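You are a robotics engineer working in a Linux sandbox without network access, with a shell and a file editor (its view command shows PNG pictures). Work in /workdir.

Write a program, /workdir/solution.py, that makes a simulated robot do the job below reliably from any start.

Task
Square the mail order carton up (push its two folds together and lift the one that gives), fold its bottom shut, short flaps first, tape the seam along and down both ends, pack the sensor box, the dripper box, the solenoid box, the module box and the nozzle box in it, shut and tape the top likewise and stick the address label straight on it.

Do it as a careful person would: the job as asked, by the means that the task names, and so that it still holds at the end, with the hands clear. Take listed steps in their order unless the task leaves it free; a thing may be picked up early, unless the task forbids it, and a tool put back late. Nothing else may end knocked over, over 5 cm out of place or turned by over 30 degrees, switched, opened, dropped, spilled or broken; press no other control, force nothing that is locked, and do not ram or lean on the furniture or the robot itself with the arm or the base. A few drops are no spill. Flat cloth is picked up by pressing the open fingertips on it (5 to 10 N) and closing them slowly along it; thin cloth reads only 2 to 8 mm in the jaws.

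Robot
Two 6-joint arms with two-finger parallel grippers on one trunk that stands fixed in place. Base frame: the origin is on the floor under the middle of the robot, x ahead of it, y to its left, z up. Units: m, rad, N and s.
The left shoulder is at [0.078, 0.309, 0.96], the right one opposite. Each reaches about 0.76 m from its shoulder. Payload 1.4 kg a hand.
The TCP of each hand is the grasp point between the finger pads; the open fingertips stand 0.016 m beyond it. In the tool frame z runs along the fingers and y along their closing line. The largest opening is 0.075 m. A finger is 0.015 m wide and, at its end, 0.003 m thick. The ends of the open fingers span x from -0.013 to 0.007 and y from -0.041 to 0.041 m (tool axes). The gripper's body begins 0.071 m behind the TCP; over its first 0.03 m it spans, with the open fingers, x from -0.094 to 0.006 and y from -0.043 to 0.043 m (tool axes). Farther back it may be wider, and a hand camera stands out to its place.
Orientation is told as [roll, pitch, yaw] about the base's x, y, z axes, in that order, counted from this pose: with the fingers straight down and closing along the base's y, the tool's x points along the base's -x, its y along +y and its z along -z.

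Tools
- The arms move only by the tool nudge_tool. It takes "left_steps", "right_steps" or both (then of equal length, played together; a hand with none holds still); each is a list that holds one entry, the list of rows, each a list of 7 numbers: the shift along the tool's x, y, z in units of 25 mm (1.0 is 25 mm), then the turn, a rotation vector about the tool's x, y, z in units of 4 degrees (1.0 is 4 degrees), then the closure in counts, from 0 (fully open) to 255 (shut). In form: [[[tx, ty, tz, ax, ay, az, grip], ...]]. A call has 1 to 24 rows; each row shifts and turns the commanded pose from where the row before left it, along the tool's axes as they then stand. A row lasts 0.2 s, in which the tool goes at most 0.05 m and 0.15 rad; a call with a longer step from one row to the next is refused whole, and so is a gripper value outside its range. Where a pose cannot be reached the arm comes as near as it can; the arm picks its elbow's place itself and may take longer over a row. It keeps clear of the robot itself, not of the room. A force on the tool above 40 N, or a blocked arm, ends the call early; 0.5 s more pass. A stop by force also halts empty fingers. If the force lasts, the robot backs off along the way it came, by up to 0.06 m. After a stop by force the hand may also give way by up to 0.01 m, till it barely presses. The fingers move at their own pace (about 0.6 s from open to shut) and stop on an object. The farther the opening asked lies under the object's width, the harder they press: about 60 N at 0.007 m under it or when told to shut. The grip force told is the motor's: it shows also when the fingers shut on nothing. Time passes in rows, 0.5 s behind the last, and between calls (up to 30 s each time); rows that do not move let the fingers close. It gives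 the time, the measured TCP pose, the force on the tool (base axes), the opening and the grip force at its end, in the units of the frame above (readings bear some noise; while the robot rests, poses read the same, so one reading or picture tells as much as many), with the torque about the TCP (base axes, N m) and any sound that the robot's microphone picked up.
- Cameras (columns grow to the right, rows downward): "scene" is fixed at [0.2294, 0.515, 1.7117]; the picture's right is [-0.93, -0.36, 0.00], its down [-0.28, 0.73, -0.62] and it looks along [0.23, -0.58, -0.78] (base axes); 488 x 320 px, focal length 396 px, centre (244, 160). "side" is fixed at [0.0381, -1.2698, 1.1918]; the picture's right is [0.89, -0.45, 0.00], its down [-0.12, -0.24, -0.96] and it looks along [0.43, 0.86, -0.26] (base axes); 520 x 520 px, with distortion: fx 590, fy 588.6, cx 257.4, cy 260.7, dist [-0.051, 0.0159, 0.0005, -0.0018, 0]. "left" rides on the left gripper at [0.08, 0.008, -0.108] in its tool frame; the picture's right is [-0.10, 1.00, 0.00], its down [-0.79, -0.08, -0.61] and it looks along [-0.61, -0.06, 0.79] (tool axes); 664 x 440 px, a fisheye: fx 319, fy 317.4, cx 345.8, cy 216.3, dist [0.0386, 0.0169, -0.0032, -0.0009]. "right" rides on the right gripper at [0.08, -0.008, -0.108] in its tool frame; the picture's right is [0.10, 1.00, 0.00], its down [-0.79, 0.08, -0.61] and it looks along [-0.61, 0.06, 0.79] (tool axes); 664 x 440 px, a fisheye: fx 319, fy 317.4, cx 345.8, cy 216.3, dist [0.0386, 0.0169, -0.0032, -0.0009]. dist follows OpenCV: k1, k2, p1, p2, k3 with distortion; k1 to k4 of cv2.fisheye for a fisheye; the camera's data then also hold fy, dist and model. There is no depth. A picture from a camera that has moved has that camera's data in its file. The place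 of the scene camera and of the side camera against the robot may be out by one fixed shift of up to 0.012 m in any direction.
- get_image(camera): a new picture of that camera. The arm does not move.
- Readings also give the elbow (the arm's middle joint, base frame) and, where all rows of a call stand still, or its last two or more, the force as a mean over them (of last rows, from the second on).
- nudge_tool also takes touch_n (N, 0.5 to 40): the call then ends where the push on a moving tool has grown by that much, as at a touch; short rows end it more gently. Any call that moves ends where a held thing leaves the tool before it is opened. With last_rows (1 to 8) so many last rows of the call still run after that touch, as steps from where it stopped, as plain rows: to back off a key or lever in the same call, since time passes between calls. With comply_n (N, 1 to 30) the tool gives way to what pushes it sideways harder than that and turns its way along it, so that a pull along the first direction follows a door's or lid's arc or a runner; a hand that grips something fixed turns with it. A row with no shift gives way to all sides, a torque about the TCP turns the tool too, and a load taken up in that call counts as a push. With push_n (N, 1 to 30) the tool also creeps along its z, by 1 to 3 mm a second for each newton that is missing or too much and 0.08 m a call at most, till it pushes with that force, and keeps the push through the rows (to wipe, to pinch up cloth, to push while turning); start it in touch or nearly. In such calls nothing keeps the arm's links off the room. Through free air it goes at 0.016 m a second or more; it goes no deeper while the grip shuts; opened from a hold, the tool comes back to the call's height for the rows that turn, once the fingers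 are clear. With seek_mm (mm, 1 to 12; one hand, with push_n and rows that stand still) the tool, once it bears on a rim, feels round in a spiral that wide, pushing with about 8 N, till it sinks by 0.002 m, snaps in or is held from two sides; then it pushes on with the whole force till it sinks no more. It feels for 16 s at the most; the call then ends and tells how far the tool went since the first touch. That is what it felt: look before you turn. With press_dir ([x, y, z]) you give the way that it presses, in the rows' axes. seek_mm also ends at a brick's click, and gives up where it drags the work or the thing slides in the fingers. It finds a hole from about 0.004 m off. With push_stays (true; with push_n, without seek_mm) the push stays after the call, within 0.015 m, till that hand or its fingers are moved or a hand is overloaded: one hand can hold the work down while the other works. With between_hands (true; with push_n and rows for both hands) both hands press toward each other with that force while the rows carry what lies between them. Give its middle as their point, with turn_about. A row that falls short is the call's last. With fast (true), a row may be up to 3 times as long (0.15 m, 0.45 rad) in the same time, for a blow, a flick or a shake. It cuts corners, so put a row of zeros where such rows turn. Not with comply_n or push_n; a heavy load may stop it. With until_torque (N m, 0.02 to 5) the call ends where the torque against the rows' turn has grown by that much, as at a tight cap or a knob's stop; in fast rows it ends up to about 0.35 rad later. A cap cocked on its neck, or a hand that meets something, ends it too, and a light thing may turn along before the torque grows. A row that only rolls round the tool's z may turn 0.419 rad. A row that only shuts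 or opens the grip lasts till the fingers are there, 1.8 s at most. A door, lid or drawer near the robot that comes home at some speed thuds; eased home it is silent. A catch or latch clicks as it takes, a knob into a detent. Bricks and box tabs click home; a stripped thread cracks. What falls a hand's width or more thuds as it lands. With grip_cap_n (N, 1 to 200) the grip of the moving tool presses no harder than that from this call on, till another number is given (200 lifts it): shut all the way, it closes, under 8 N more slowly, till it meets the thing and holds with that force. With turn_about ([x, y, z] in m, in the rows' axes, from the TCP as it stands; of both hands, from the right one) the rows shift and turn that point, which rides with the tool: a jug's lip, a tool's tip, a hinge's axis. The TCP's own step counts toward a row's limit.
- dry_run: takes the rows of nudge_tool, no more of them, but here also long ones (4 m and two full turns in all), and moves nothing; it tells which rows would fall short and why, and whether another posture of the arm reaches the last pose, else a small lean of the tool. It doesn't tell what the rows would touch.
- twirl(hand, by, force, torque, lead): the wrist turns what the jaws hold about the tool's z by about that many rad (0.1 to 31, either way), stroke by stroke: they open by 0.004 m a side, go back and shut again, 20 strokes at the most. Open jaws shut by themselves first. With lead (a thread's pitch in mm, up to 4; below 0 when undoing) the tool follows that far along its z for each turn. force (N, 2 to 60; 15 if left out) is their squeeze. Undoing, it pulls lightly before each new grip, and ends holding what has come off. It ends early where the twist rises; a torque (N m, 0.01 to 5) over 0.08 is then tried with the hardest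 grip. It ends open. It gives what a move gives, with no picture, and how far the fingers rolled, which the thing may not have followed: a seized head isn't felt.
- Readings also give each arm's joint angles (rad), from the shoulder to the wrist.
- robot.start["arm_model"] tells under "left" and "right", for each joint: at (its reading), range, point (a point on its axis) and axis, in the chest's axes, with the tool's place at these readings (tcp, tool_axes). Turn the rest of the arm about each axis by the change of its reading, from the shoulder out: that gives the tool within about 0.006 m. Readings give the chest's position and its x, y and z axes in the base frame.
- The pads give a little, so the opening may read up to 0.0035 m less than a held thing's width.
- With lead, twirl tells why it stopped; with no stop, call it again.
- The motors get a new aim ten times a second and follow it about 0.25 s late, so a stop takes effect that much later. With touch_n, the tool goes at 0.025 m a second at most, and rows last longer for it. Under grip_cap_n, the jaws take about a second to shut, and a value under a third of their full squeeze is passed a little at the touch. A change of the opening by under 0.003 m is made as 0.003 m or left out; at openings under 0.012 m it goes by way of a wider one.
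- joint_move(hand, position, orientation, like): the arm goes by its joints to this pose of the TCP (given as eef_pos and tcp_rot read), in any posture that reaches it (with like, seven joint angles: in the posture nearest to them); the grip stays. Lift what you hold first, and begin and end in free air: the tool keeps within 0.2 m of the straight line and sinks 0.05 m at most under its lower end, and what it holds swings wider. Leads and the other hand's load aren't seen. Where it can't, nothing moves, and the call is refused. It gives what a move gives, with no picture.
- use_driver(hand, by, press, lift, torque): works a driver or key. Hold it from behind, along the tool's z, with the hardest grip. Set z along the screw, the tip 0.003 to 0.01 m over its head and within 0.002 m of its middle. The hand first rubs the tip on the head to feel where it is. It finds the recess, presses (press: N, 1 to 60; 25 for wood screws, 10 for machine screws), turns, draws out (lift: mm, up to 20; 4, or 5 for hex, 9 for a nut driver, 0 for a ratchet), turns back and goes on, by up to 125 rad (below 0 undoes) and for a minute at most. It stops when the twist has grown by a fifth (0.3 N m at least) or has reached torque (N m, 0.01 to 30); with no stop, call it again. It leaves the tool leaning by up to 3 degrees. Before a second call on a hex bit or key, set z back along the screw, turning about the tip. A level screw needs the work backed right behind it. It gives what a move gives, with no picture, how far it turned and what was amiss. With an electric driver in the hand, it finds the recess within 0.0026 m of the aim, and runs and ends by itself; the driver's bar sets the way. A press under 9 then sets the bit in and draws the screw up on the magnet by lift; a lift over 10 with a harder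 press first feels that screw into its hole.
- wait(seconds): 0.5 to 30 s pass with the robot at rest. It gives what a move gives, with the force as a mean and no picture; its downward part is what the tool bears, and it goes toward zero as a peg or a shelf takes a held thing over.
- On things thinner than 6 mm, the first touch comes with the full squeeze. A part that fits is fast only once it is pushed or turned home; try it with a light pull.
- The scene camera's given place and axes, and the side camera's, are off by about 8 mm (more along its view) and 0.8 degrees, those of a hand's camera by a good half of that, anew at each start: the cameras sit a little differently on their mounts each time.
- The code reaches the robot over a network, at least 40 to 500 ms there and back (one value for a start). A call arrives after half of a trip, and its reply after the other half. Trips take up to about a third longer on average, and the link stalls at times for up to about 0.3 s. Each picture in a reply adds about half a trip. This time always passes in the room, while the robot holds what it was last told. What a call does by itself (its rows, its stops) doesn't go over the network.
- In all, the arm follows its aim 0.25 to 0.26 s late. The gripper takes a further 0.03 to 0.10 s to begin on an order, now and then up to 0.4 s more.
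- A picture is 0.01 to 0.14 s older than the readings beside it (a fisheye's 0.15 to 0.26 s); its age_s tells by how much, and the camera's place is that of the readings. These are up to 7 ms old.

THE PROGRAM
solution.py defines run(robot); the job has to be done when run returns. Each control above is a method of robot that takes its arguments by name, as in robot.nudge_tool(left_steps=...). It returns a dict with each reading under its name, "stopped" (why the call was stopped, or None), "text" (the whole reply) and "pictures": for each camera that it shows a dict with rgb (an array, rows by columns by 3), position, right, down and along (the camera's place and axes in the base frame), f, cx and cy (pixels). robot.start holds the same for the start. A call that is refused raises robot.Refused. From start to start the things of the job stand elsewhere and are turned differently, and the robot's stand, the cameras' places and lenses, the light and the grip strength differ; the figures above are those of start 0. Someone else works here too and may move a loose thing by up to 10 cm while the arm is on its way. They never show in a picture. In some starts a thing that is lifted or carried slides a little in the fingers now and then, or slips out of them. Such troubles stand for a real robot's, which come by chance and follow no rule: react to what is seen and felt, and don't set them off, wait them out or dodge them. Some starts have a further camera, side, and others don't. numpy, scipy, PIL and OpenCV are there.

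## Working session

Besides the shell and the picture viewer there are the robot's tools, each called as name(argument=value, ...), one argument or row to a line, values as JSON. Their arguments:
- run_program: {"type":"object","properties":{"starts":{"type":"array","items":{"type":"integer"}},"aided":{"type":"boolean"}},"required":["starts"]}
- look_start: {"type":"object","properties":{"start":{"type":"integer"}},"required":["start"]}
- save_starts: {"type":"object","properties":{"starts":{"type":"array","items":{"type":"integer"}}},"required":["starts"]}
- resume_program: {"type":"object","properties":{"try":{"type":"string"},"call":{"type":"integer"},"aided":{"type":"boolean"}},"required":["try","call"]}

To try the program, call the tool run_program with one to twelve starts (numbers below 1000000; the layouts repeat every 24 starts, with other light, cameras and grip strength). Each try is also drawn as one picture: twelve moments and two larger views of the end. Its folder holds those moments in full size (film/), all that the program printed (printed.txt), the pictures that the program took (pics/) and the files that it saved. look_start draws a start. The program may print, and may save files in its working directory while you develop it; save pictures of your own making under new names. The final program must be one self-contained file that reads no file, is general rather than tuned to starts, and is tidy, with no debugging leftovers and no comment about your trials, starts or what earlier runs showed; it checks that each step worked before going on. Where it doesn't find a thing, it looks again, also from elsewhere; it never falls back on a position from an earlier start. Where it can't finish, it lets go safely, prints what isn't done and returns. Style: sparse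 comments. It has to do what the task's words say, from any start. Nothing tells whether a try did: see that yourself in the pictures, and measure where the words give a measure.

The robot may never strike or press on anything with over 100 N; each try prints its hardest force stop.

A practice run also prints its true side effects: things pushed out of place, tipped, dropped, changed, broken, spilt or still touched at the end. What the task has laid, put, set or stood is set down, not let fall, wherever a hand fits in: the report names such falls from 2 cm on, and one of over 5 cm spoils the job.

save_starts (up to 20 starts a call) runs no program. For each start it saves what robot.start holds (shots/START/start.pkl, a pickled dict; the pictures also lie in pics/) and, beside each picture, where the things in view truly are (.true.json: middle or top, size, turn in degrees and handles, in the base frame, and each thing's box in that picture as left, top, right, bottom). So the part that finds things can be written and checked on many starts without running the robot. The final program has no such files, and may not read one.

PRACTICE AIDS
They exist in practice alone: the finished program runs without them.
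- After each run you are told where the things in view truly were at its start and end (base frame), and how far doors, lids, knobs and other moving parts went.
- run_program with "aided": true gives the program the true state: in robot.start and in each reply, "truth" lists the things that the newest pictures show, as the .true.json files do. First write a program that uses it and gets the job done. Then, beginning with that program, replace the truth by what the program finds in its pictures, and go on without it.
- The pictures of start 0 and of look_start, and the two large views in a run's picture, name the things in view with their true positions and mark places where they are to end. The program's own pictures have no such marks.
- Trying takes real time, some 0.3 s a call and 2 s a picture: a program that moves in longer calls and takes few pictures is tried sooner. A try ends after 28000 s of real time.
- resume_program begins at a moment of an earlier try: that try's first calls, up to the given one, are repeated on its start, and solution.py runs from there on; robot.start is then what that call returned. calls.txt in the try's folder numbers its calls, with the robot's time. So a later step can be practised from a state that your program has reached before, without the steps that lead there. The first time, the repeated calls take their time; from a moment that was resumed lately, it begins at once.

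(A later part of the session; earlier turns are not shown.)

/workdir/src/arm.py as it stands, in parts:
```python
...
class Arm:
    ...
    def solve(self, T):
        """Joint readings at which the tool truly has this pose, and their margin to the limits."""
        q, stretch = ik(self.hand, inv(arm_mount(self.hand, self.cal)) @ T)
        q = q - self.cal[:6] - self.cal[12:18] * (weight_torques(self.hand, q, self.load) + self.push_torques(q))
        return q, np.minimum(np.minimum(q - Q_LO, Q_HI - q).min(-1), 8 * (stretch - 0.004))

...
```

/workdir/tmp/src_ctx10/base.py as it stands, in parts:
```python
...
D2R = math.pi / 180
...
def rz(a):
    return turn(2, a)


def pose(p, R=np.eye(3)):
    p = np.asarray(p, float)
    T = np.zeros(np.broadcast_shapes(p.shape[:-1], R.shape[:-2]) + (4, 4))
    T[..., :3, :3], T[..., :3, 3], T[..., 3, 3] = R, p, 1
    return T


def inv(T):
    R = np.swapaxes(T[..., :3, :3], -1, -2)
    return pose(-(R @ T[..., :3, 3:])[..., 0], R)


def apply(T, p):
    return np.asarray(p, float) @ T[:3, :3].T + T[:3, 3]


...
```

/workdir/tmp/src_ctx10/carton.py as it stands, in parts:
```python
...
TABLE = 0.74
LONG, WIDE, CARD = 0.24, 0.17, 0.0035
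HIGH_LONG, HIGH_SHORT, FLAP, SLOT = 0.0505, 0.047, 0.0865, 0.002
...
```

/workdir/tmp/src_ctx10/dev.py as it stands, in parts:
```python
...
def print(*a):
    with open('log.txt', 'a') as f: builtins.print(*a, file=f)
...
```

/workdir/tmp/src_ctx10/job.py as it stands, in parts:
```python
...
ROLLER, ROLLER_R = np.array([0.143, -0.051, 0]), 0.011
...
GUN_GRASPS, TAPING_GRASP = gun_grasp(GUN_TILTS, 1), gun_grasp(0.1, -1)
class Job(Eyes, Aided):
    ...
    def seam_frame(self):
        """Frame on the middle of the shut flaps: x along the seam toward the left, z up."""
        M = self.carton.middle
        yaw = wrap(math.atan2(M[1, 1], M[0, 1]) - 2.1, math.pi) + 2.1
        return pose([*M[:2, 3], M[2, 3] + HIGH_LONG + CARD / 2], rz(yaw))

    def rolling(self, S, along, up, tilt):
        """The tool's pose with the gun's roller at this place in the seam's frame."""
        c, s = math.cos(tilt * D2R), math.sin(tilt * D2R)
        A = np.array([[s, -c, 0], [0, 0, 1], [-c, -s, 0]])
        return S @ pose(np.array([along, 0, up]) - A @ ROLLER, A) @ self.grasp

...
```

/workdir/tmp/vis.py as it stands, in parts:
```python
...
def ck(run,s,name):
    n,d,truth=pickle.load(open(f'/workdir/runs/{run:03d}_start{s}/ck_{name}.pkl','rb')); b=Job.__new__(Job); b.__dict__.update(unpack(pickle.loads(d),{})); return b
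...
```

```bash
cd /workdir && cat src/see.py; cat exp24.py exp26.py; cat tmp/fake.py; cat lg.sh
```

```text
# ---------------------------------------------------------------- finding things in pictures
# colours as log(R/G) and log(B/G), counted from the table's
COLOURS = [("table", 0, 0), ("grey", 0.13, -0.12), ("card", 0.33, -0.41), ("tape", 0.52, -0.7), ("red", 0.9, -0.13), ("red", 0.55, -0.13),
           ("blue", -0.3, 0.4), ("green", -0.5, -0.42), ("green", -0.2, -0.3), ("teal", -0.5, -0.09), ("yellow", 0.33, -0.95),
           ("yellow", 0.22, -0.6), ("purple", 0.33, 0.48)]
KINDS = [*dict.fromkeys(colour[0] for colour in COLOURS), "white", "dark", "hidden"]
KIND_OF = np.array([KINDS.index(colour[0]) for colour in COLOURS], np.uint8)[
    norm(grid(*[np.arange(-80, 80) / 50] * 2).T[:, None] - [colour[1:] for colour in COLOURS]).argmin(1)].reshape(160, 160)
TABLE_SPOTS = grid(np.linspace(0.38, 0.8, 30), np.linspace(-0.75, 0.35, 70), (TABLE,)).T


def worth(rest=-0.25, **given):
    """What a point of a model gains by falling on each kind of pixel."""
    return np.array([{"table": -1, "dark": 0, "hidden": 0, **given}.get(kind, rest) for kind in KINDS], np.float32)


def among(*kinds):
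    return np.isin(KINDS, kinds)


def table_colour(tone):
    """The table's colour in a picture that shows much of the carton too: the two lie a known step apart."""
    cells = tone[::3, ::3].reshape(-1, 3)
    counts = cv2.GaussianBlur(np.histogram2d(*cells[cells[:, 2] > 4.2, :2].T, 80, [[-0.8, 0.8]] * 2)[0], (0, 0), 1)
    both = counts * np.roll(counts, (-16, 20), (0, 1))
    return np.r_[np.array(divmod(both.argmax(), 80)) * 0.02 - 0.79, 5.0]


class Shot(View):
    """A picture whose pixels are sorted by colour; the robot, given as spheres, hides some."""

    def __init__(self, pic, T, spheres, tint=None):
        super().__init__(pic)
        self.T = T
        logs = np.log(cv2.GaussianBlur(self.rgb.astype(np.float32), (0, 0), 0.7) + 8)
        tone = logs @ np.array([[1, 0, 1 / 3], [-1, -1, 1 / 3], [0, 1, 1 / 3]], np.float32)
        uv = self.project(TABLE_SPOTS)
        table = self.sample(tone, uv[np.all((uv > 0) & (uv < self.size - 1), 1)])[0]
        self.tint = table_colour(tone) if tint is None else tint
        like = table[(norm(table[:, :2] - self.tint[:2]) < 0.05) & (table[:, 2] > 4.2)]
        if len(like) > 40:
            self.tint = np.median(like, 0)
        self.tone = tone - self.tint.astype(np.float32)
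        u, v, light = cv2.split(self.tone)
        self.kind = KIND_OF[tuple(np.clip(c * 50 + 80.5, 0, 159).astype(np.int16) for c in (u, v))]
        self.kind[(self.kind == 1) & (light > 0.08) | (self.kind < 2) & (logs[..., 0] > 5.49)] = KINDS.index("white")
        self.kind[(self.kind < 2) & (light < -0.6)] = KINDS.index("dark")
        self.kind[cv2.morphologyEx((self.kind == 0).astype(np.uint8), cv2.MORPH_TOPHAT, np.ones((5, 5))) > 0] = KINDS.index("grey")
        near = np.zeros_like(self.kind)
        for level, swell in ((1, 1.9), (2, 1.1)):
            for centre, p, radius in zip(self.project(spheres[0]), apply(inv(T), spheres[0]), spheres[1]):
                if p[2] > 0.3 * norm(p) and norm(p) > radius + 0.03:
                    cv2.circle(near, centre.astype(int).tolist(), int(self.f[0] * (swell * radius / norm(p) + 0.012 * (3 - level))), level, -1)
        self.kind[near + (self.kind == KINDS.index("dark")) > 1] = KINDS.index("hidden")
        self.kind[[0, -1]] = self.kind[:, [0, -1]] = KINDS.index("hidden")

    def kinds(self, uv):
        at = np.clip(uv + 0.5, 0, self.size - 1).astype(np.int32)
        return self.kind[at[..., 1], at[..., 0]]

    def edges(self, uv, normal, span, inside, rim):
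        """Looks along normals for an edge of a thing of the inside colours: gives its offset, its strength, and if it could show."""
        t = np.arange(-math.ceil(span.max()) - 3, math.ceil(span.max()) + 4.0)
        line = uv[:, None] + normal[:, None] * t[:, None]
        aside = normal[:, None, ::-1] * [1.0, -1.0]
        tone = sum(self.sample(self.tone, line + k * aside) for k in (-1.2, 0, 1.2)) / 3
        step = norm((tone[:, 3:-1] - tone[:, 1:-3]) * [1.5, 1.5, 1])
        before, here, after = step[:, :-2], step[:, 1:-1], step[:, 2:]
        kind, t = self.kinds(line), t[3:-3]
        blind = among("hidden", *["dark"] * (not inside[KINDS.index("white")]))[kind]
        inner, outer = inside[kind[:, :-6]] | inside[kind[:, 1:-5]], inside[kind[:, 6:]] & inside[kind[:, 5:-1]]
        fits = np.where(rim[:, None], inner & ~outer & ~blind[:, 6:], (inner | outer) & (kind[:, 3:-3] != len(KINDS) - 1))
        strength = np.minimum(here / 0.3, 1) * (fits & (here >= before) & (here >= after) & (np.abs(t) <= span[:, None]))
        rows, k = np.arange(len(uv)), np.argmax(strength / (1 + (t / span[:, None]) ** 2), 1)
        a, b, c = before[rows, k], here[rows, k], after[rows, k]
        middle = len(t) // 2
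        return t[k] + 0.5 * (a - c) / np.minimum(a - 2 * b + c, -1e-6), strength[rows, k], ~blind[:, middle:middle + 7:6].any(1)


def hit_depth(origin, dirs, poses, halves):
    """Distance along each ray to the nearest box (inf where it misses all)."""
    o = ((origin - poses[:, None, :3, 3]) @ poses[:, :3, :3])[:, 0].T[..., None]
    per = 1 / (np.moveaxis(poses[:, :3, :3], 2, 0) @ dirs.T + 1e-12)
    middle, half = -o * per, np.abs(halves.T[..., None] * per)
    near, far = (middle - half).max(0), (middle + half).min(0)
    return np.where((near <= far) & (far > 0), near, np.inf).min(0)


def edge_samples(halves, step):
    """Points along the boxes' edges: box index, place and direction in the box's frame."""
    parts = []
    for (box, half), a in itertools.product(enumerate(halves), range(3)):
        if half[a] > 0.005:
            n = max(2, int(2 * half[a] / step))
            pts = np.roll(grid((np.arange(n) + 0.5) / n * 2 - 1, (-1, 1), (-1, 1)).T, a, 1) * half
            parts.append((np.full(len(pts), box), pts, np.tile(np.eye(3)[a], (len(pts), 1))))
    return [np.concatenate(part) for part in zip(*parts)]


def place(poses, idx, pts):
    T = np.take(poses[..., :3, :], idx, -3)
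    return T[..., 0] * pts[:, :1] + T[..., 1] * pts[:, 1:2] + T[..., 2] * pts[:, 2:] + T[..., 3]


def in_view(shot, points, ahead, poses, halves):
    """Pixels, picture normals and distances of edge points, and which of them the boxes leave in view."""
    uv = shot.project(points)
    along = shot.project(ahead) - uv
    rays, far = unit(points - shot.T[:3, 3]), norm(points - shot.T[:3, 3])
    seen = np.all((uv > 4) & (uv < shot.size - 5), 1) & (norm(along) * far > 0.25 * shot.f[0] * norm(ahead - points))
    seen &= hit_depth(shot.T[:3, 3], rays, poses, halves) > far - 0.002
    return uv, unit(along[:, ::-1] * [1, -1] + 1e-9), far, seen


def scan(shots, points, gains, make, axes, count=1):
    """Searches a grid for poses at which the points fall well on their colours; gives the best few with their scores."""
    gains = np.broadcast_to(gains, (len(points), len(KINDS)))

    def score(X):
        T = make(X)
        P = points @ np.swapaxes(T[:, :3, :3], 1, 2) + T[:, None, :3, 3]
        return sum(gains[np.arange(len(points)), shot.kinds(shot.project(P))].mean(1) for shot in shots)

    cells, step = grid(*axes).T, np.array([axis[1] - axis[0] for axis in axes])
    moves, scores, found = grid(*[(-1, 0, 1)] * len(axes)).T * step, score(cells), []
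    for _ in range(count):
        X = cells[np.argsort(-scores)[:12]]
        for level in (2, 4):
            X = np.unique((X[:, None] + moves / level).reshape(-1, len(axes)), axis=0)
            rated = score(X)
            X = X[np.argsort(-rated)[:12]]
        found.append((X[0], rated.max()))
        scores[np.all(np.abs(cells - X[0]) < 2.1 * step, 1)] = -np.inf
    return found


def fit(shots, shape, halves, sigma, inside, spans, x=None, inner=False, step=0.008):
    """Fits the parameters of boxes to the edges in the shots; gives them, their information and the share of the outline found."""
    idx, pts, dirs = edge_samples(halves, step)
    prior = np.diag(np.asarray(sigma, float) ** -2)
    x = np.zeros(len(sigma)) if x is None else x
    for span in spans:
        poses = np.array([shape(x + 1e-4 * e) for e in np.eye(len(x) + 1, len(x), -1)])
        points, ahead = place(poses, idx, pts), place(poses[0], idx, pts + 0.002 * dirs)
        rows = []
        for shot in shots:
            uv, normal, far, seen = in_view(shot, points[0], ahead, poses[0], halves)
            k = np.flatnonzero(seen)
            if len(k) > 3:
                rays = shot.rays(uv[k] + normal[k] * np.array([0.1, 2.5, -0.1, -2.5])[:, None, None]).reshape(-1, 3)
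                plus, minus = np.isfinite(hit_depth(shot.T[:3, 3], rays, poses[0], halves)).reshape(2, 2, -1).any(1)
                normal[k[plus]] *= -1
                k, rim = k[inner | (plus != minus)], (plus != minus)[inner | (plus != minus)]
            if len(k) > 3:
                reach = np.maximum(span * shot.f[0] / far[k], 2.5)
                slopes = ((shot.project(points[1:, k]) - uv[k]) * normal[k]).sum(-1).T / 1e-4
                rows.append((slopes, reach, rim, *shot.edges(uv[k], normal[k], reach, inside, rim)))
        if not rows:
            return x, prior, 0.0
        J, reach, rim, offset, strength, open_view = (np.concatenate(column) for column in zip(*rows))
        dx = np.zeros(len(x))
        for share in (0.6, 0.4, 0.25, 0.25):
            scale = np.maximum(share * reach, 0.8)
            weight = strength * np.where(rim, 1, 0.4) / (scale ** 2 + (offset - J @ dx) ** 2) / (1 + ((offset - J @ dx) / scale) ** 2 / 4)
            info = (J.T * weight) @ J / 4 + prior
            dx = np.linalg.solve(info, J.T @ (weight * offset) / 4 - prior @ x)
        x = x + dx
    found = (strength > 0.3) & (np.abs(offset - J @ dx) < 0.6 * reach)
    return x, info, (found & rim & open_view).sum() / ((rim & open_view).sum() + 6)


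def planar(x):
    x = np.asarray(x, float)
    return pose(x[..., :3] * [1, 1, 0], rz(x[..., 2]))


def face_points(poses, halves, count):
    """Points strewn over the boxes' faces, the more the nearer to an edge."""
    rng = np.random.default_rng(1)
    areas = (np.prod(halves, -1, keepdims=True) / halves).ravel()
    box, axis = np.divmod(np.searchsorted(np.cumsum(areas) / areas.sum(), (np.arange(count) + 0.5) / count), 3)
    pts = np.sin(rng.uniform(-1.3, 1.3, (count, 3)))
    pts[np.arange(count), axis] = np.where(axis == 2, 1, np.sign(pts[np.arange(count), axis]))
    return place(np.asarray(poses), box, pts * np.asarray(halves)[box])


# ---------------------------------------------------------------- the things on the table
BOXES = {"sensor": ("blue", (0.085, 0.05, 0.04)), "dripper": ("green", (0.075, 0.048, 0.035)), "solenoid": ("red", (0.065, 0.045, 0.04)),
         "module": ("teal", (0.06, 0.042, 0.032)), "nozzle": ("yellow", (0.06, 0.04, 0.03))}
CARD_COLOURS, ON_CARD = among("card", "tape"), worth(-0.7, card=0.4, tape=0)
LABEL, LABEL_HIGH = np.array([0.057, 0.038]), TABLE + 0.075
FEEDER = pose([0.026, 0, -0.0375]), np.array([0.059, 0.06, 0.0375])
GUN_HIGH, HUB, HANDLE = TABLE + 0.029, (np.array([0.036, 0.008, 0.026]), 0.036), (pose([-0.089, -0.0175, 0]), np.array([0.063, 0.009, 0.015]))
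BOARD = pose([0, 0, 0], ry(-60 * D2R)) @ pose([0.15, 0, 0]), np.array([0.152, 0.212, 0.001])


def around(centre, reach, step):
    return centre + np.arange(-math.ceil(reach / step), math.ceil(reach / step) + 1) * step


def surest(finds):
    return max(finds, key=lambda found: found[-1])


def find(shots, parts, colours, points, gains, high, axes, guess, spans=(0.008, 0.004, 0.003)):
    """Finds a thing that stands on the table: its pose, its half sizes and how sure that is.

    Away from where it is expected, a find counts only as far as one picture shows the whole thing from near by.
    """
    poses, halves = (np.array(column) for column in zip(*parts))

    def settled(T):
        x, _, share = fit(shots, lambda x: T @ planar(x) @ poses, halves, (0.008, 0.008, 0.15), among(*colours), spans, step=0.005)
        T = T @ planar(x)
        if guess is not None and np.all(np.array(apart(T, guess)) < [0.015, 0.15]):
            return T, halves[0], 1.2 * share
        sight = max(np.mean(shot.kinds(shot.project(apply(T, points))) != KINDS.index("hidden"))
                    * min(1, shot.f[0] / norm(T[:3, 3] - shot.T[:3, 3]) / 600) ** 0.5 for shot in shots)
        return T, halves[0], share * min(1, sight / 0.85) ** 2

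    starts = [pose(high * EZ) @ planar(x) for x, _ in scan(shots, points, gains, lambda X: pose(high * EZ) @ planar(X), axes, 4)]
    return surest(settled(T) for T in starts + ([] if guess is None or abs(guess[2, 3] - high) > 0.001 else [guess]))


def area(centre, reach, step):
    return [around(c, r, step) for c, r in zip(centre, np.broadcast_to(reach, 2))]


def find_box(shots, name, centre, reach, guess=None, floor=TABLE):
    """Finds a box by its colour, on its bottom or, failing that, on a side or an end."""
    colour, size = BOXES[name]
    lump = face_points([np.eye(4)], [0.4 * np.array(size)], 33)
    spot, amount = scan(shots, lump, worth(0, table=0, **{colour: 1}), lambda X: pose(np.c_[X, np.full(len(X), floor + 0.02)]),
                        area(centre, reach, 0.015))[0]
    gains, finds = worth(-0.4, white=0.35, grey=0.2, **{colour: 0.5}), []
    for order in ((0, 1, 2), (0, 2, 1), (1, 2, 0)):
        half = np.take(size, order) / 2
        T, _, share = find(shots, [(np.eye(4), half)], (colour, "white"), face_points([np.eye(4)], [half], 100), gains, floor + half[2],
                           [*area(spot, 0.04, 0.008), np.arange(12) * math.pi / 12], guess, (0.012, 0.007, 0.004, 0.003))
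        finds.append((T, half, share * (amount > 0.08) - 0.1 * bool(finds)))
        if share > 0.75:
            break
    return surest(finds)


def find_gun(shots, centre, reach, guess=None):
    middle, radius = HUB
    ring = rz(np.arange(12) * math.pi / 6)[..., 0]
    hub = [(pose(middle, rz(k * math.pi / 6)), radius * np.array([0.975, 0.26, 0.03])) for k in range(6)]
    red = np.vstack([middle + 0.8 * radius * ring, face_points(*zip(HANDLE), 30)])
    gains = np.array([worth(red=1)] * len(red) + [worth(tape=1, card=0.7)] * len(ring))
    return find(shots, [HANDLE, *hub], ("red",), np.vstack([red, middle + 0.047 * ring]), gains, GUN_HIGH,
                [*area(centre, reach, 0.02), around(0, 3, 0.2)], guess)


def find_feeder(shots, centre, reach, guess=None):
    half = np.r_[LABEL, 0.0002]
    sheet, sides = face_points([np.eye(4)], [half], 50), face_points(*zip(FEEDER), 90)
    sides = sides[(sides[:, 2] < -0.04) & (sides[:, 0] > 0)]
    gains = np.array([worth(white=0.6, grey=0.3, dark=-0.3)] * len(sheet) + [worth(-0.5, dark=0.6, table=-0.7)] * len(sides))
    return find(shots, [(np.eye(4), half)], ("white",), np.vstack([sheet, sides]), gains, LABEL_HIGH,
                [*area(centre, reach, 0.02), around(0, 1.2, 0.2)], guess)


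def find_board(shots, centre, reach, guess=None):
    points = face_points(*zip(BOARD), 120)
    return find(shots, [BOARD], ("white",), points, worth(white=1, grey=0), TABLE,
                [*area(centre, reach, 0.03), around(0, 0.6, 0.15)], guess, (0.02, 0.01, 0.006))


def find_thing(shots, name, *where):
    if name in BOXES:
        return find_box(shots, name, *where)
    return {"gun": find_gun, "feeder": find_feeder, "board": find_board}[name](shots, *where)


def find_edge(shots, points, way, places):
    """Where the table begins, going one way from these points."""
    probe = np.vstack([points + off * way for off in (0.005, 0.015, 0.025, -0.005, -0.015, -0.025)])
    gains = np.repeat([worth(0, table=1), worth(0, table=-1)], len(probe) // 2, 0)
    return scan(shots, probe, gains, lambda X: pose(X * way), [places])[0][0][0]


def altered(carton, x):
    """The carton shifted, turned and sheared by the first four of x, and its upper flaps bent by the rest."""
    M, flaps = pose(carton.middle[:3, 3]), carton.flaps.copy()
    flaps[carton.upper, :len(x) - 4] += x[4:]
    return Carton(M @ planar(x) @ inv(M) @ carton.T, carton.shear + x[3], flaps)


def flap_evidence(shots, carton, wall, angles):
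    """How well the pictures bear out each of these angles of an upper flap."""
    end, (poses, halves) = carton.upper, carton.plates()
    k, out = 4 + 4 * end + wall, 2 * end - 1
    hinge = poses[wall] @ pose(out * halves[wall, 0] * EX)
    frames, wide = hinge @ pose(np.zeros(3), ry(-out * angles)), halves[k, 1]
    free, sides = grid((FLAP,), np.linspace(-0.92, 0.92, 18) * wide, (0,)).T, grid(np.linspace(0.03, FLAP, 7), (-wide, wide), (0,)).T
    local, dirs = np.vstack([free, sides]) * [out, 1, 1], np.repeat([EY, EX], [len(free), len(sides)], 0)
    points, ahead, inner = ((p @ np.swapaxes(frames[:, :3, :3], 1, 2) + frames[:, None, :3, 3]).reshape(-1, 3)
                            for p in (local, local + 0.002 * dirs, local * [0.93, 0.93, 1]))
    total = np.zeros(len(points))
    for shot in shots:
        uv, normal, far, seen = in_view(shot, points, ahead, np.delete(poses, k, 0), np.delete(halves, k, 0))
        if seen.any():
            span = np.maximum(0.003 * shot.f[0] / far[seen], 1.5)
            _, strength, open_view = shot.edges(uv[seen], normal[seen], span, CARD_COLOURS, np.zeros(seen.sum(), bool))
            total[seen] += (np.sqrt(strength) - 0.45) * open_view + 0.7 * np.minimum(ON_CARD[shot.kinds(shot.project(inner[seen]))], 0)
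    return total.reshape(len(angles), -1).mean(1)


def find_carton(shots, guess, reach, turn, bent=True):
    """The carton near where and how it is expected, and the share of its outline found."""
    halves = guess.plates()[1]
    lying = not guess.stands and bent and guess.shear > 0.1
    finds = []
    for shear in guess.shear + np.array([0, -0.3, 0.3, -0.6, -0.9] if lying else [0]):
        carton = guess.but(shear=shear)
        M = pose(carton.middle[:3, 3])
        points = face_points(inv(M) @ carton.plates()[0], halves, 240)
        x, score = scan(shots, points, ON_CARD, lambda X: M @ planar(X), [*area((0, 0), reach, 0.024), around(0, turn, 0.14)])[0]
        finds.append((altered(carton, np.r_[x, 0]), score))
    carton = surest(finds)[0]
    sigma = [0.015, 0.015, 0.1, 0.2 if lying else 0.04 if carton.stands else 1e-4]
    carton = altered(carton, fit(shots, lambda x: altered(carton, x).plates()[0], halves, sigma, CARD_COLOURS, (0.016, 0.008))[0])
    if carton.stands and bent:
        angles = np.arange(-21, 142, 3) * D2R
        for wall in (0, 2, 1, 3) * 2:
            doubt = np.minimum(((angles - guess.flaps[guess.upper, wall]) / 0.6) ** 2, 1)
            carton = carton.folded(carton.upper, (wall,), angles[np.argmax(flap_evidence(shots, carton, wall, angles) - 0.15 * doubt)])
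    sigma = sigma + [0.05] * 4 * carton.stands
    x, _, share = fit(shots, lambda x: altered(carton, x).plates()[0], halves, sigma, CARD_COLOURS, (0.008, 0.004, 0.003), inner=carton.stands)
    return altered(carton, x), share

def run(robot):
    guarded(Job(Link(robot)))

def run(robot):
    b = resume(robot, [(63, 2, 173), (63, 7, 147), (63, 4, 169), (63, 9, 175)])
    L, R = b.arms
    def now(tag, pic=False):
        r = b.link.get_image(camera='scene'); t = truth_carton(b.link.fresh, b.carton, b.G)
        p = apply(inv(t.T), L.tip)
        print(tag, 'tip in true carton', ((p - [-HIGH_LONG - FLAP, 0, -CARD / 2]) * 1e3).round(1), 'carton moved', (apply(inv(C), t.T[:3, 3]) * 1e3).round(1), 'z', round((L.tip[2] - TABLE) * 1e3, 1), 'sh', round(t.shear / D2R, 1), (t.flaps[0] / D2R).round(1), 'F', L.force)
        if pic: pics(b, tag, ('left',))
        return t
    for trial, (Y, lean0, slope) in enumerate(((-0.085, 0.95, 0.0075), (-0.025, 0.95, 0.0065))):
        c = b.carton; C = c.T; yaw = math.atan2(C[1, 0], C[0, 0]); table, *rest = b.fixed()
        rim = np.array([-HIGH_LONG - FLAP, Y, -CARD / 2])
        tips = apply(C, rim + [[-0.035, 0, 0.05], [-0.018, 0, 0.014], [-0.014, 0, 0.002], [0.0, 0, 0.002], [0.013, 0, slope], [0.025, 0, 0.006]])
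        heading, lean, roll = grid(np.arange(-60, 21, 10), np.arange(35, 66, 5), np.arange(-120, 121, 15)) * D2R
        A = aimed(yaw + heading, lean, roll); options = tip_pose(tips, A[:, None])
        opened = [box for a in (40, 90, 125) for box in c.but(shear=a * D2R).boxes(without=(0, 4, 8, 9, 10, 11))]
        k = b.choose(L, options[:, :5], rest, opened, 0, False, cost=4 * np.abs(A[:, 2, 0]) + 1 * np.abs(heading) + 3 * np.abs(lean - lean0)); pin = options[k]
        print('pose', heading[k] / D2R, lean[k] / D2R, roll[k] / D2R, L.solve(pin[3]))
        b.reach(L, pin[0], 0); b.follow({L: pin[1]}, 0.06); b.refine(L); now('%d above' % trial)
        L.push = -4 * EZ; b.follow({L: pin[2]}, 0.03, hold=2); now('%d table' % trial)
        L.push = -2 * EZ; b.follow({L: pin[3]}, 0.02); now('%d rim' % trial, True)
        L.push = None; b.follow({L: pin[4]}, 0.01); now('%d risen' % trial, True)
        L.push = -4 * EZ; b.settle(L); now('%d pressed' % trial)
        L.push = -12 * EZ; b.settle(L); now('%d pressed more' % trial)
        L.push = -12 * EZ + 4 * C[:3, 0]; b.follow({L: pin[5]}, 0.01); t = now('%d pushed' % trial, True)
        L.push = None; b.follow({L: pin[[4, 1, 0]]}, 0.05); b.carton = level(now('%d out' % trial))[0]
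# offline stand-in: ideal arms, things are where the program believes
import sys,json,glob,os; sys.path.insert(0,'/workdir/tmp')
from vis import *
import solution
class Fake:
    class Refused(Exception): pass
    def __init__(self,s=0):
        self.start=pickle.load(open(f'/workdir/shots/{s}/start.pkl','rb')); self.start.pop('truth',None)
        self.q={h:joints_of(h,self.start[h+'_joint angles']) for h in SIDE}; self.gap={h:0.075 for h in SIDE}; self.t=0; self.stop=0
    def reply(self):
        r={'stopped':None,'text':'','time_s':self.t}
        for h,q in self.q.items():
            s=-SIDE[h]; r[h+'_joint angles']=[s*q[0],q[1],0,q[2]+math.pi/2,q[3]+math.pi/2,s*q[4]+math.pi/2,s*q[5]]
            r[h+'_finger_gap']=self.gap[h]; r[h+'_contact_force']=[0,0,0]
        return r
    def joint_move(self,**k): return self.reply()
    def wait(self,**k): return self.reply()
    def nudge_tool(self,**k):
        for h in SIDE:
            if h+'_steps' in k:
                T=fk(h,self.q[h])
                for r in k[h+'_steps'][0]: T=T@pose(np.array(r[:3])*0.025,rotv(np.array(r[3:6])*4*D2R)); self.gap[h]=max(0.075*(1-r[6]/255),self.stop if r[6]==255 and (k.get('grip_cap_n') or self.gap[h]==self.stop) else 0)
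                self.q[h]=ik(h,T)[0]; n=len(k[h+'_steps'][0])
        self.t+=0.2*n+0.9
        return self.reply()
class Ideal(Job):
    def setup(b,s):
        os.chdir('/workdir'); T=truth(s); sh=list(start_shots(s).values()); os.makedirs(f'/workdir/tmp/fk{s}',exist_ok=True); os.chdir(f'/workdir/tmp/fk{s}'); open('log.txt','w')
        b.carton=Carton(true_carton(T)); b.calibrated=True; b.unknown=[]
        for a in b.arms: a.leads=0*a.leads; b.sync(a)
        for n,v in BOXES.items():
            t=T.get(n+' box'); b.things[n]=(pose(t['centre'],rz(t['yaw']*D2R)),np.array(v[1])/2) if t else find_box(sh,n,*AREAS[n])[:2]
        t=T['address label']; b.things['feeder']=pose(t['centre'],rz((t['yaw']+90)*D2R)),np.zeros(3)
        b.things['gun']=find_gun(sh,*(AREAS['gun'] if s!=13 else ((0.58,-0.53),0.08)))[:2]; P,h,share=find_board(sh,*AREAS['board'])
        b.things['board']=(P if share>0.4 else pose([0.8,-0.3,TABLE])),h
        b.edge=find_edge(sh,grid((0,),np.linspace(-0.75,0.3,40),(TABLE,)).T,EX,np.arange(0.15,0.5,0.01)); r=-find_edge(sh,grid(np.linspace(0.4,0.75,20),(0,),(TABLE,)).T,-EY,np.arange(-0.8,-0.25,0.01)); b.rims=r-1.4,r
        solution.print('edge',b.edge,r,'gun',b.things['gun'][0][:2,3],'board',P[:2,3],share)
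    def shoot(b,*c): return [None]
    def seek(b,name,shots=()): pass
    def glance(b,arm,name): b.link.robot.stop=0.02 if name=='gun' else 2*b.things[name][1][1]; return np.eye(4)
    def pinch(b,arm,f): b.link.robot.stop=0; super().pinch(arm,f)
    def take_label(b): b.link.robot.stop=0; super().take_label()
    def confirm(b,*a): pass
    def see_carton(b,*arms): b.look(b.carton.middle[:3,3]+0.04*EZ*b.carton.stands,0.38,arms)
    def aid_step(b,words): solution.print('[%d %.0fs] == %s'%(b.link.n,b.link.t,words))
    def roll(b,S,along,up,tilt,push=(0,0),speed=0.04):
        b.follow({b.right:b.rolling(S,along,up,tilt)},speed); end=LONG/2+CARD
        return along+0.02*(0.003<up<0.01 and along<-end),up-0.02*(along>end+0.005)
    def aid_tape(b): pass
    def aid_note(b,*a): pass
solution.LEADS[:]=0; solution.STIFF[:]=1e9
if __name__=='__main__':
    for s in map(int,sys.argv[1:]):
        b=Ideal(Link(Fake(s))); b.setup(s); guarded(b); L=open('log.txt').read().split('\n')
        builtins.print(s,L[-2],*[l for l in L if l.startswith(("Couldn","Gave",'  File')) or 'Error' in l][:6],sep='\n   ',flush=True)
#!/bin/bash
# lg.sh run start from to : condensed log
grep -v "roll \|heard\| seek \|^ramp\|^wall\|^hold\|^took\|   to \[" /workdir/runs/$1_start$2/log.txt | awk -v a=${3:-0} -v b=${4:-99999} '{if (match($0,/\[[0-9]+( [0-9]+s)?\]/)) {n=substr($0,RSTART+1)+0; if (index($0,"[")<=8) cur=n} if (cur>=a && cur<=b) print}' | sed 's/ fl \[0 0 0 0\] \[0 0 0 0\]//; s/ \[0 0 0 0\]$//; s/ share//; s/  */ /g; s/99999[0-9]*//g; s/00000[0-9]*//g' | cut -c1-170
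```

```bash
cd /workdir && for s in 0 1 2 3 4 5 6 7 8 9 10 11; do echo "--- $s"; grep -h "^flat\|Couldn\|Gave\|END" runs/063_start$s/log.txt | cut -c1-120 | sed 's/99999[0-9]*//g; s/00000[0-9]*//g' | uniq -c | head -9; done; cut -c1-150 runs/065_start2/log.txt
```

```text
--- 0
      1 Couldn't make room: a move was stopped
      1 Couldn't turn the tape gun round: the gun isn't where it was
      1 Couldn't make room: a move was stopped
      6 Couldn't set the sensor box down: the right arm finds no free way
      1 Gave up trying to set the sensor box down
      1 END t 411 cpu 59 taped 0 packed 0 gun 0 label 0
--- 1
      1 flat [ 0.476 -0.203] 0.0 0.05 -20.0
      1 flat [ 0.487 -0.19 ] 0.0 0.05 -20.0
      1 flat [ 0.548 -0.19 ] -0.06 0.0 0.0
      1 Couldn't push the flat carton into reach: the carton isn't where it was
      1 flat [ 0.467 -0.089] -0.08 0.19 24.0
      1 flat [ 0.418 -0.157] 0.0 0.19 24.0
      1 Couldn't push the flat carton into reach: the right arm has no posture for pushing the flat carton
      1 flat [ 0.418 -0.157] 0.0 0.19 24.0
      1 Couldn't push the flat carton into reach: the right arm has no posture for pushing the flat carton
--- 2
      1 flat [ 0.501 -0.169] -0.02 0.04 -16.0
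      1 flat [ 0.505 -0.181] 0.0 0.04 -16.0
      1 flat [ 0.566 -0.179] -0.02 0.0 0.0
      1 flat [ 0.598 -0.15 ] -0.1 0.0 0.0
      1 flat [ 0.592 -0.176] -0.08 0.0 0.0
      1 flat [ 0.606 -0.213] -0.06 0.04 20.0
      1 Gave up trying to push the flat carton into reach
      1 END t 458 cpu 18 taped 0 packed 0 gun 0 label 0
--- 3
      1 Gave up trying to slide the carton round
      1 END t 931 cpu 30 taped 1 packed 0 gun 0 label 0
--- 4
      1 flat [ 0.466 -0.239] 0.0 0.05 -24.0
      1 flat [ 0.498 -0.2  ] 0.0 0.05 -12.0
      1 flat [ 0.592 -0.163] -0.08 0.0 0.0
      1 flat [ 0.613 -0.198] -0.08 0.04 20.0
      1 flat [ 0.605 -0.223] -0.06 0.04 20.0
      1 flat [ 0.588 -0.259] 0.0 0.04 20.0
      1 Gave up trying to push the flat carton into reach
      1 END t 600 cpu 25 taped 0 packed 0 gun 0 label 0
--- 5
      1 flat [ 0.522 -0.204] 0.0 0.04 4.0
      1 flat [ 0.576 -0.165] -0.04 0.0 0.0
      1 Couldn't stand the carton up: the carton isn't where it was
      1 Couldn't turn the tape gun round: the right arm has no posture for moving the tape gun
      1 Couldn't pack the module box: the module box doesn't go down into its place
      2 Couldn't look things over: the sensor isn't found
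      1 Couldn't look things over: the dripper isn't found
     25 Couldn't look things over: the sensor isn't found
      1 Gave up trying to look things over
--- 6
      1 flat [ 0.467 -0.129] -0.1 0.04 -20.0
      1 flat [ 0.511 -0.193] 0.0 0.04 -20.0
      1 flat [ 0.565 -0.17 ] -0.02 0.0 0.0
      1 Gave up trying to slide the carton round
      1 END t 1005 cpu 31 taped 1 packed 0 gun 0 label 0
--- 7
      1 flat [ 0.402 -0.113] -0.1 0.09 -27.
      1 flat [ 0.427 -0.205] 0.0 0.09 -27.
      1 Couldn't square the carton up: a move was stopped
      1 flat [ 0.58  -0.169] -0.08 0.0 0.0
      1 flat [ 0.593 -0.197] -0.08 0.0 0.0
      1 flat [ 0.584 -0.233] -0.04 0.0 0.0
      1 flat [ 0.58  -0.242] -0.04 0.0 0.0
      1 Couldn't square the carton up: a move was stopped
      1 Couldn't look things over: a move was stopped
--- 8
      1 flat [ 0.359 -0.134] -0.06 0.16 -24.0
      1 flat [ 0.367 -0.184] 0.0 0.16 -27.
      1 Couldn't stand the carton up: the carton isn't where it was
      1 Couldn't stand the carton on its bottom: the carton isn't where it was
      1 Couldn't slide the carton to close the top: the carton isn't where it was
      3 Couldn't bend a long top flap: the carton isn't where it was
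      6 Couldn't tape the top: the tape gun doesn't get over the edge
      1 Gave up trying to tape the top
      1 END t 2489 cpu 65 taped 1 packed 5 gun 0 label 0
--- 9
      1 flat [ 0.504 -0.167] 0.0 0.09 12.0
      1 flat [ 0.568 -0.204] 0.0 0.04 20.0
      1 flat [ 0.605 -0.172] -0.12 0.0 0.0
      1 flat [ 0.603 -0.193] -0.1 0.0 0.0
      1 flat [ 0.571 -0.285] 0.0 0.02 8.0
      1 flat [ 0.611 -0.241] -0.04 0.0 0.0
      1 Gave up trying to push the flat carton into reach
      1 END t 531 cpu 25 taped 0 packed 0 gun 0 label 0
--- 10
      1 flat [ 0.524 -0.219] 0.0 0.03 -12.0
      1 Couldn't pack the nozzle box: the nozzle box doesn't go down into its place
     20 Couldn't look things over: the sensor isn't found
      1 Couldn't turn the tape gun round: the right arm has no posture for moving the tape gun
      1 Couldn't turn the tape gun round: the gun isn't where it was
      7 Couldn't look things over: the sensor isn't found
      1 Couldn't pack the nozzle box: the carton isn't where it was
      1 Gave up trying to look things over
      1 END t 2044 cpu 110 taped 1 packed 1 gun 0 label 0
--- 11
      6 Couldn't find the flat carton: the right hand's camera doesn't see the flat carton
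      1 Gave up trying to find the flat carton
      1 END t 798 cpu 14 taped 0 packed 0 gun 0 label 0
pose -40.0 55.0 90.0 (array([-1.138,  1.269, -0.429, -1.787, -0.248,  1.347]), np.float64(0.3772767407329902))
0 above tip in true carton [-17.8 -84.6  14.7] carton moved [ 0.3 -0.5  0.4] z 14.8 sh 2.0 [-0.  -0.1  0.4  0.3] F [-0.2 -1.1 -2.5]
0 table tip in true carton [-20.1 -83.7   0.4] carton moved [ 0.3 -0.5  0.4] z 0.5 sh 2.0 [-0.  -0.1  0.4  0.3] F [-7.9 10.5 11.5]
0 rim tip in true carton [-13.8 -90.   -0.7] carton moved [ 0.3 -0.5  0.4] z -0.5 sh 2.0 [-0.  -0.1  0.4  0.3] F [-7.4  9.1  6.1]
0 risen tip in true carton [ -4.4 -85.7   3.8] carton moved [14.9  0.3  0.4] z 4.0 sh 2.0 [-0.  -0.1  0.4  0.3] F [-5.3  8.8  3. ]
0 pressed tip in true carton [ -3.6 -86.2   3.8] carton moved [15.3  0.2  0.4] z 4.0 sh 2.0 [-0.  -0.1  0.4  0.3] F [-3.9  7.5  6.8]
0 pressed more tip in true carton [ -4.1 -86.8   3.4] carton moved [15.3  0.2  0.4] z 3.6 sh 2.0 [-0.  -0.1  0.4  0.3] F [-2.4  1.8 14.6]
0 pushed tip in true carton [ -3.2 -85.6   2. ] carton moved [24.  -1.7  0.4] z 2.1 sh 2.0 [-0.  -0.1  0.3  0.3] F [-8.4  6.3 14.8]
0 out tip in true carton [-60.1 -88.2  45.8] carton moved [24.6 -2.   0.4] z 46.3 sh 2.0 [-0.  -0.1  0.1  0.3] F [ 4.3 -6.2 -2.8]
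pose -20.0 55.0 90.0 (array([-1.11 ,  1.265, -0.443, -1.686, -0.489,  1.138]), np.float64(0.3653574601552312))
1 above tip in true carton [-19.3 -24.4  12. ] carton moved [-0.  -0.   0.4] z 12.3 sh 2.0 [-0.  -0.1  0.1  0.3] F [-0.3 -1.6  0.7]
1 table tip in true carton [-21.1 -24.9  -0. ] carton moved [-0.  -0.   0.4] z 0.4 sh 2.0 [-0.  -0.1  0.1  0.3] F [-7.4  9.4  8.7]
1 rim tip in true carton [-13.9 -31.    0.2] carton moved [-0.  -0.   0.4] z 0.6 sh 2.0 [-0.  -0.1  0.1  0.3] F [-6.5  7.6  5.9]
1 risen tip in true carton [  1.1 -31.2   3.7] carton moved [9.4 0.6 0.3] z 4.1 sh 2.0 [-0.  -0.1  0.1  0.3] F [-5.1  8.8  3. ]
1 pressed tip in true carton [  1.3 -33.    4.5] carton moved [9.5 0.6 0.5] z 4.8 sh 2.0 [-0.  -0.1  0.1  0.3] F [-0.3 -1.7  5.8]
1 pressed more tip in true carton [  1.7 -32.9   3.5] carton moved [9.5 0.6 0.4] z 3.6 sh 2.0 [-0.  -0.1  0.1  0.3] F [-1.4 -0.8 14.6]
1 pushed tip in true carton [  3.8 -31.    3.2] carton moved [16.6 -3.3  0.6] z 3.6 sh 2.0 [-0.  -0.1  0.1  0.1] F [-8.4  5.1 15.1]
1 out tip in true carton [-50.2 -33.2  45.8] carton moved [17.6 -3.5  0.5] z 46.5 sh 2.0 [-0.  -0.1  0.1 -0.1] F [ 3.9 -7.5 -3.4]
```

```bash
cd /workdir && for s in 1 2 4 6 8 9; do echo "--- $s"; ./lg.sh 063 $s 0 330 | grep -A40 -m1 "push the flat" | grep "^flat\| see \|square the" | sed 's/|.*//; s/ *\[[0-9]*\] see lies//' | head -9 | tr '\n' ';'; echo; done
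```

```text
--- 1
flat [ 0.476 -0.203] 0.0 0.05 -20.0; 0.495 -0.274 yaw 5 sh 2 ;flat [ 0.487 -0.19 ] 0.0 0.05 -20.0; 0.550 -0.275 yaw -1 sh 2 fl [-1 0 0 -4] [0 0 0 0] TILT 41 ;flat [ 0.548 -0.19 ] -0.06 0.0 0.0; 0.419 -0.159 yaw -35 sh 2 fl [-29 0 0 -2] [ 0 0 0 -1] TILT 9 ;flat [ 0.467 -0.089] -0.08 0.19 24.0; 0.368 -0.225 yaw -36 sh 2 fl [-29 0 0 -2] [ 0 0 0 -1] TILT 9 ;flat [ 0.418 -0.157] 0.0 0.19 24.0;
--- 2
flat [ 0.501 -0.169] -0.02 0.04 -16.0; 0.515 -0.266 yaw 7 sh 2 ;flat [ 0.505 -0.181] 0.0 0.04 -16.0; 0.556 -0.264 yaw -7 sh 2 ;flat [ 0.566 -0.179] -0.02 0.0 0.0; 0.554 -0.281 yaw -6 sh 2 ;[173 290s] == square the carton up; 0.574 -0.232 yaw -16 sh 2 ;flat [ 0.598 -0.15 ] -0.1 0.0 0.0;
--- 4
flat [ 0.466 -0.239] 0.0 0.05 -24.0; 0.543 -0.308 yaw -3 sh 2 ;[169 281s] == square the carton up; 0.497 -0.285 yaw -0 sh 2 ;flat [ 0.498 -0.2 ] 0.0 0.05 -12.0; 0.550 -0.286 yaw -11 sh 2 ;[207 352s] == square the carton up; 0.567 -0.244 yaw -17 sh 2 ;flat [ 0.592 -0.163] -0.08 0.0 0.0;
--- 6
flat [ 0.467 -0.129] -0.1 0.04 -20.0; 0.550 -0.267 yaw 28 sh 2 ;flat [ 0.511 -0.193] 0.0 0.04 -20.0; 0.584 -0.252 yaw 13 sh 2 ;flat [ 0.565 -0.17 ] -0.02 0.0 0.0; 0.588 -0.269 yaw 13 sh 2 ;[166 278s] == square the carton up; 0.571 -0.177 yaw 14 sh 89 fl [0 1 0 0] [0 0 0 0] ; [210] see up0 0.456 -0.116 yaw -62 sh 87 fl [0 1 0 0] [0 0 0 0] ;
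--- 8
flat [ 0.359 -0.134] -0.06 0.16 -24.0; 0.384 -0.267 yaw 11 sh 2 ;flat [ 0.367 -0.184] 0.0 0.16 -27.; 0.545 -0.264 yaw -13 sh 2 ;[188 330s] == square the carton up; 0.575 -0.192 yaw -10 sh 61 ;[214 386s] == square the carton up; 0.582 -0.153 yaw -10 sh 89 ; 0.586 -0.185 yaw -13 sh 67 fl [ 1 -2 2 0] [0 0 0 0] ;
--- 9
flat [ 0.504 -0.167] 0.0 0.09 12.0; 0.532 -0.282 yaw -24 sh 2 ;flat [ 0.568 -0.204] 0.0 0.04 20.0; 0.558 -0.296 yaw -15 sh 2 ;[175 290s] == square the carton up; 0.578 -0.253 yaw -18 sh 2 ;flat [ 0.605 -0.172] -0.12 0.0 0.0; 0.574 -0.274 yaw -19 sh 2 ;flat [ 0.603 -0.193] -0.1 0.0 0.0;
```

```bash
cd /workdir && for s in 3 5 6 8 10; do grep -h "^wall" runs/063_start$s/log.txt | head -2 | cut -c1-50 | tr '\n' ';'; echo; done; grep -n "tape the top" runs/063_start8/log.txt | head -3; awk '/== tape the top/{c++} c==1' runs/063_start8/log.txt | sed 's/  */ /g' | cut -c1-150 | head -30
```

```text
wall left 1.0 -40.0 45.0 0.02011904197004884;wall right -1.0 0.0 29.999999999999996 0.016183258;
wall left -1.0 -29.999999999999996 40.0 0.00724776;wall right -1.0 0.0 29.999999999999996 0.016178079;
wall left 1.0 -40.0 55.0 0.0162024859118123;wall right -1.0 0.0 29.999999999999996 0.016177432;
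wall left -1.0 -29.999999999999996 40.0 0.00729797;wall right -1.0 0.0 29.999999999999996 0.016234001;
wall left -1.0 -29.999999999999996 40.0 0.00727844;wall right -1.0 0.0 29.999999999999996 0.016210054;
293:[1009 1899s] == tape the top
315:Couldn't tape the top: the tape gun doesn't get over the edge
321:[1067 2003s] == tape the top
[1009 1899s] == tape the top
 [1018] glance gun [ 0.379 -0.699 0.769] | share 0.76 err 2 mm 1 deg moved 1
gun gap 0.0217
 [1026] gun held gun off [ 4. -2. -7.]
 [1029] see up1 0.496 -0.103 yaw -23 sh 88 fl [90 90 90 92] [49 88 52 90] | share 0.81 err 1 mm 0.2 deg sh -0 [21 -1 0 6] BAD
hold 1.0 0.025 [-0.798 0.749 -0.19 -1.23 -0.214 -0.397]
 [1033] confirm up1 0.496 -0.103 yaw -23 sh 88 fl [90 90 90 92] [49 88 52 90] | share 0.90 err 1 mm 0.0 deg sh 0 [-1 0 -1 0]
 roll [-134. -40. -10.] (0, 0) -> [-142. -10. -45.] [ 6.5 10.5 14. ]
 [1042] heard: rip
 roll [-134. -40. -10.] (7, 0) -> [-132. 14. -60.] [ 9.5 3.5 10. ]
 [1043] heard: snap, rip
 roll [-134. -12. -10.] (7, 1) -> [-132. -6. -16.] [12. 9. 14.]
 [1044] heard: rip
 roll [-132. -2. -10.] (5, 1) -> [-127. 4. 6.] [8. 4. 8.]
 [1045] heard: rip
 roll [-132. 3. -10.] (5, 1) -> [-130. -3. -1.] [7.5 5.5 8. ]
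 roll [-132. 8. -10.] (5, 1) -> [-130. -3. -1.] [8. 6.5 8.5]
 roll [-132. 13. -10.] (5, 1) -> [-130. -3. 2.] [8. 7. 9.]
 roll [-132. 18. -10.] (5, 1) -> [-128. -2. 5.] [ 8. 7. 10.]
 [1049] heard: rip
 roll [-132. 23. -10.] (5, 1) -> [-125. -3. 9.] [7.5 7.5 9.5]
 roll [-132. 28. -10.] (5, 1) -> [-123. -2. 10.] [ 7.5 8. 10.5]
Couldn't tape the top: the tape gun doesn't get over the edge
[1050 1972s] == look things over
 [1053] heard: snap
 [1057] see up1 0.496 -0.103 yaw -23 sh 88 fl [90 90 90 92] [88 90 90 90] | share 0.96 err 1 mm 0.1 deg sh -0 [-3 -3 -3 0]
[1057 1987s] == lay the tape gun down
 [1067] seek gun [ 0.382 -0.7 0.769] | share 0.79 err 3 mm 0 deg
```

```bash
cd /workdir && cat tmp/vis.py | head -40 | cut -c1-200; cat tmp/tape.py | cut -c1-220
```

```text
import sys; sys.path.insert(0,'/workdir/tmp')
from col import *
PAL=np.array([(90,130,190),(128,128,128),(190,140,80),(255,120,0),(255,0,0),(0,0,255),(0,160,0),(0,220,220),(255,255,0),(160,0,200),(255,255,255),(30,30,30),(255,0,255)],np.uint8)
def start_shots(s,cams=('scene','side','left','right')):
    st=pickle.load(open(f'shots/{s}/start.pkl','rb')); arms=[Arm(h) for h in SIDE]
    for a in arms: a.read(st)
    B=[a.body(a.q) for a in arms]; sph=(np.vstack([b[0] for b in B]),np.concatenate([b[1] for b in B]))
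    return {c:Shot(st['pictures'][c],View(st['pictures'][c]).T,sph) for c in cams}
def draw(shot,boxes,z=1,im=None,col=(0,255,0)):
    im=cv2.resize(shot.rgb,None,fx=z,fy=z,interpolation=cv2.INTER_CUBIC) if im is None else im
    poses=np.array([b[0] for b in boxes]); halves=np.array([b[1] for b in boxes]); idx,pts,dirs=edge_samples(halves,0.008)
    uv,n,far,seen=in_view(shot,place(poses,idx,pts),place(poses,idx,pts+0.002*dirs),poses,halves)
    for u in uv[seen]: im[int((u[1]+.5)*z),int((u[0]+.5)*z)]=col; im[int((u[1]+.5)*z)-1:int((u[1]+.5)*z)+1,int((u[0]+.5)*z)]=col
    return im
def sheet(ims,cols,name,h=None):
    h=h or ims[0].shape[0]; ims=[cv2.resize(i,(int(i.shape[1]*h/i.shape[0]),h),interpolation=cv2.INTER_AREA) if i.shape[0]!=h else i for i in ims]
    rows=[np.hstack(ims[i:i+cols]) for i in range(0,len(ims),cols)]; W=max(r.shape[1] for r in rows)
    cv2.imwrite(name,np.vstack([np.pad(r,((0,0),(0,W-r.shape[1]),(0,0))) for r in rows])[...,::-1])
def logged(run,s):
    out=[]
    with open(f'/workdir/runs/{run:03d}_start{s}/shots.pkl','rb') as f:
        while True:
            try: out.append(pickle.load(f))
            except EOFError: return out
def shot_of(d):
    s=Shot({**d['pic'],'rgb':cv2.imdecode(d['png'],1)},d['T'],d['spheres'],d['tint']); s.name=d['name']; return s
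def ck(run,s,name):
    n,d,truth=pickle.load(open(f'/workdir/runs/{run:03d}_start{s}/ck_{name}.pkl','rb')); b=Job.__new__(Job); b.__dict__.update(unpack(pickle.loads(d),{})); return b
def yaw_of(T): return math.atan2(T[1,0],T[0,0])/D2R
import sys; sys.path.insert(0,'/workdir/tmp')
from vis import *
from builtins import print
def seam(c):
    M=c.middle; yaw=wrap(math.atan2(M[1,1],M[0,1])-2.1,math.pi)+2.1
    return pose([*M[:2,3],M[2,3]+HIGH_LONG+CARD/2],rz(yaw))
def unrolled(sh,c,res=0.001):
    S=seam(c); end=LONG/2+CARD; s,y=np.meshgrid(np.arange(-end-0.09,end+0.09,res),np.arange(-0.05,0.05,res))
    P=apply(S,np.stack([np.clip(s,-end,end),y,-np.maximum(np.abs(s)-end,0)],-1)); n=np.where((np.abs(s)>end)[...,None],np.sign(s)[...,None]*S[:3,0],EZ)
    face=(unit(sh.T[:3,3]-P)*n).sum(-1); uv=sh.project(P)
    return sh.sample(sh.rgb,uv)*(face>0.15)[...,None],sh.sample(sh.tone,uv),face
if __name__=='__main__':
    run=int(sys.argv[1]); ims=[]
    for s in map(int,sys.argv[2:]):
        L=[d for d in logged(run,s) if d['tag']=='tape ends']
        for k in range(0,len(L),3):
            for d in L[k:k+2]:
                im=unrolled(shot_of(d),Carton(*d['carton']))[0].astype(np.uint8); im=np.clip(im*1.3,0,255).astype(np.uint8); cv2.putText(im,'%d:%d'%(s,d['n']),(2,12),0,0.4,(255,255,255)); ims.append(im)
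    sheet(ims,2,'tmp/o.png',150)
```

```bash
cd /workdir && cat > tmp/q1.py <<'E'
import sys; sys.path.insert(0,'/workdir/tmp')
from vis import *
from builtins import print
b=ck(63,8,1009); b.grasp=TAPING_GRASP; R=b.right; R.load=(0.45, apply(inv(b.grasp), [0, 0.01, 0.01])); r,end=ROLLER_R,LONG/2+CARD
path=[(-end-r-0.03,-0.055,-10),(-end-r,-0.055,-10),(-end,0.03,-10),(-0.04,r,-10),(0.045,r,-33),(0.085,r,-45),(end+r,-0.05,-48),(end+0.05,-0.045,-30),(end+r,-0.045,-15)]
def m(S): return R.solve(np.array([b.rolling(S,*p) for p in path]))[1]
print(m(b.seam_frame()))
for up,name in ((0,'top'),(FLAP-0.0035,'bottom')):
  print(name)
  for x in (0.42,0.46,0.5):
    print(x,[[round(float(m(pose([x,y,TABLE+0.105+up],rz(a*D2R+math.pi))).min()),2) for a in (-50,-35,-20)] for y in (-0.18,-0.14,-0.1)])
E
python3 tmp/q1.py; python3 tmp/tape.py 63 3 5 6 8 10; python3 - <<'E'
import cv2; print(cv2.imread('/workdir/tmp/o.png').shape)
E
```

```text
[0.351 0.374 0.383 0.467 0.527 0.305 0.091 0.231 0.427]
top
0.42 [[0.28, 0.02, -0.11], [0.37, 0.16, -0.11], [0.46, 0.3, -0.02]]
0.46 [[0.35, 0.03, -0.12], [0.39, 0.17, -0.1], [0.45, 0.32, -0.01]]
0.5 [[0.34, 0.08, -0.12], [0.39, 0.21, -0.06], [0.45, 0.32, 0.04]]
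bottom
0.42 [[0.52, 0.28, 0.14], [0.65, 0.37, 0.21], [0.7, 0.49, 0.26]]
0.46 [[0.54, 0.29, 0.15], [0.67, 0.38, 0.21], [0.77, 0.5, 0.26]]
0.5 [[0.58, 0.31, 0.06], [0.68, 0.41, 0.14], [0.78, 0.53, 0.18]]
(750, 1280, 3)
```

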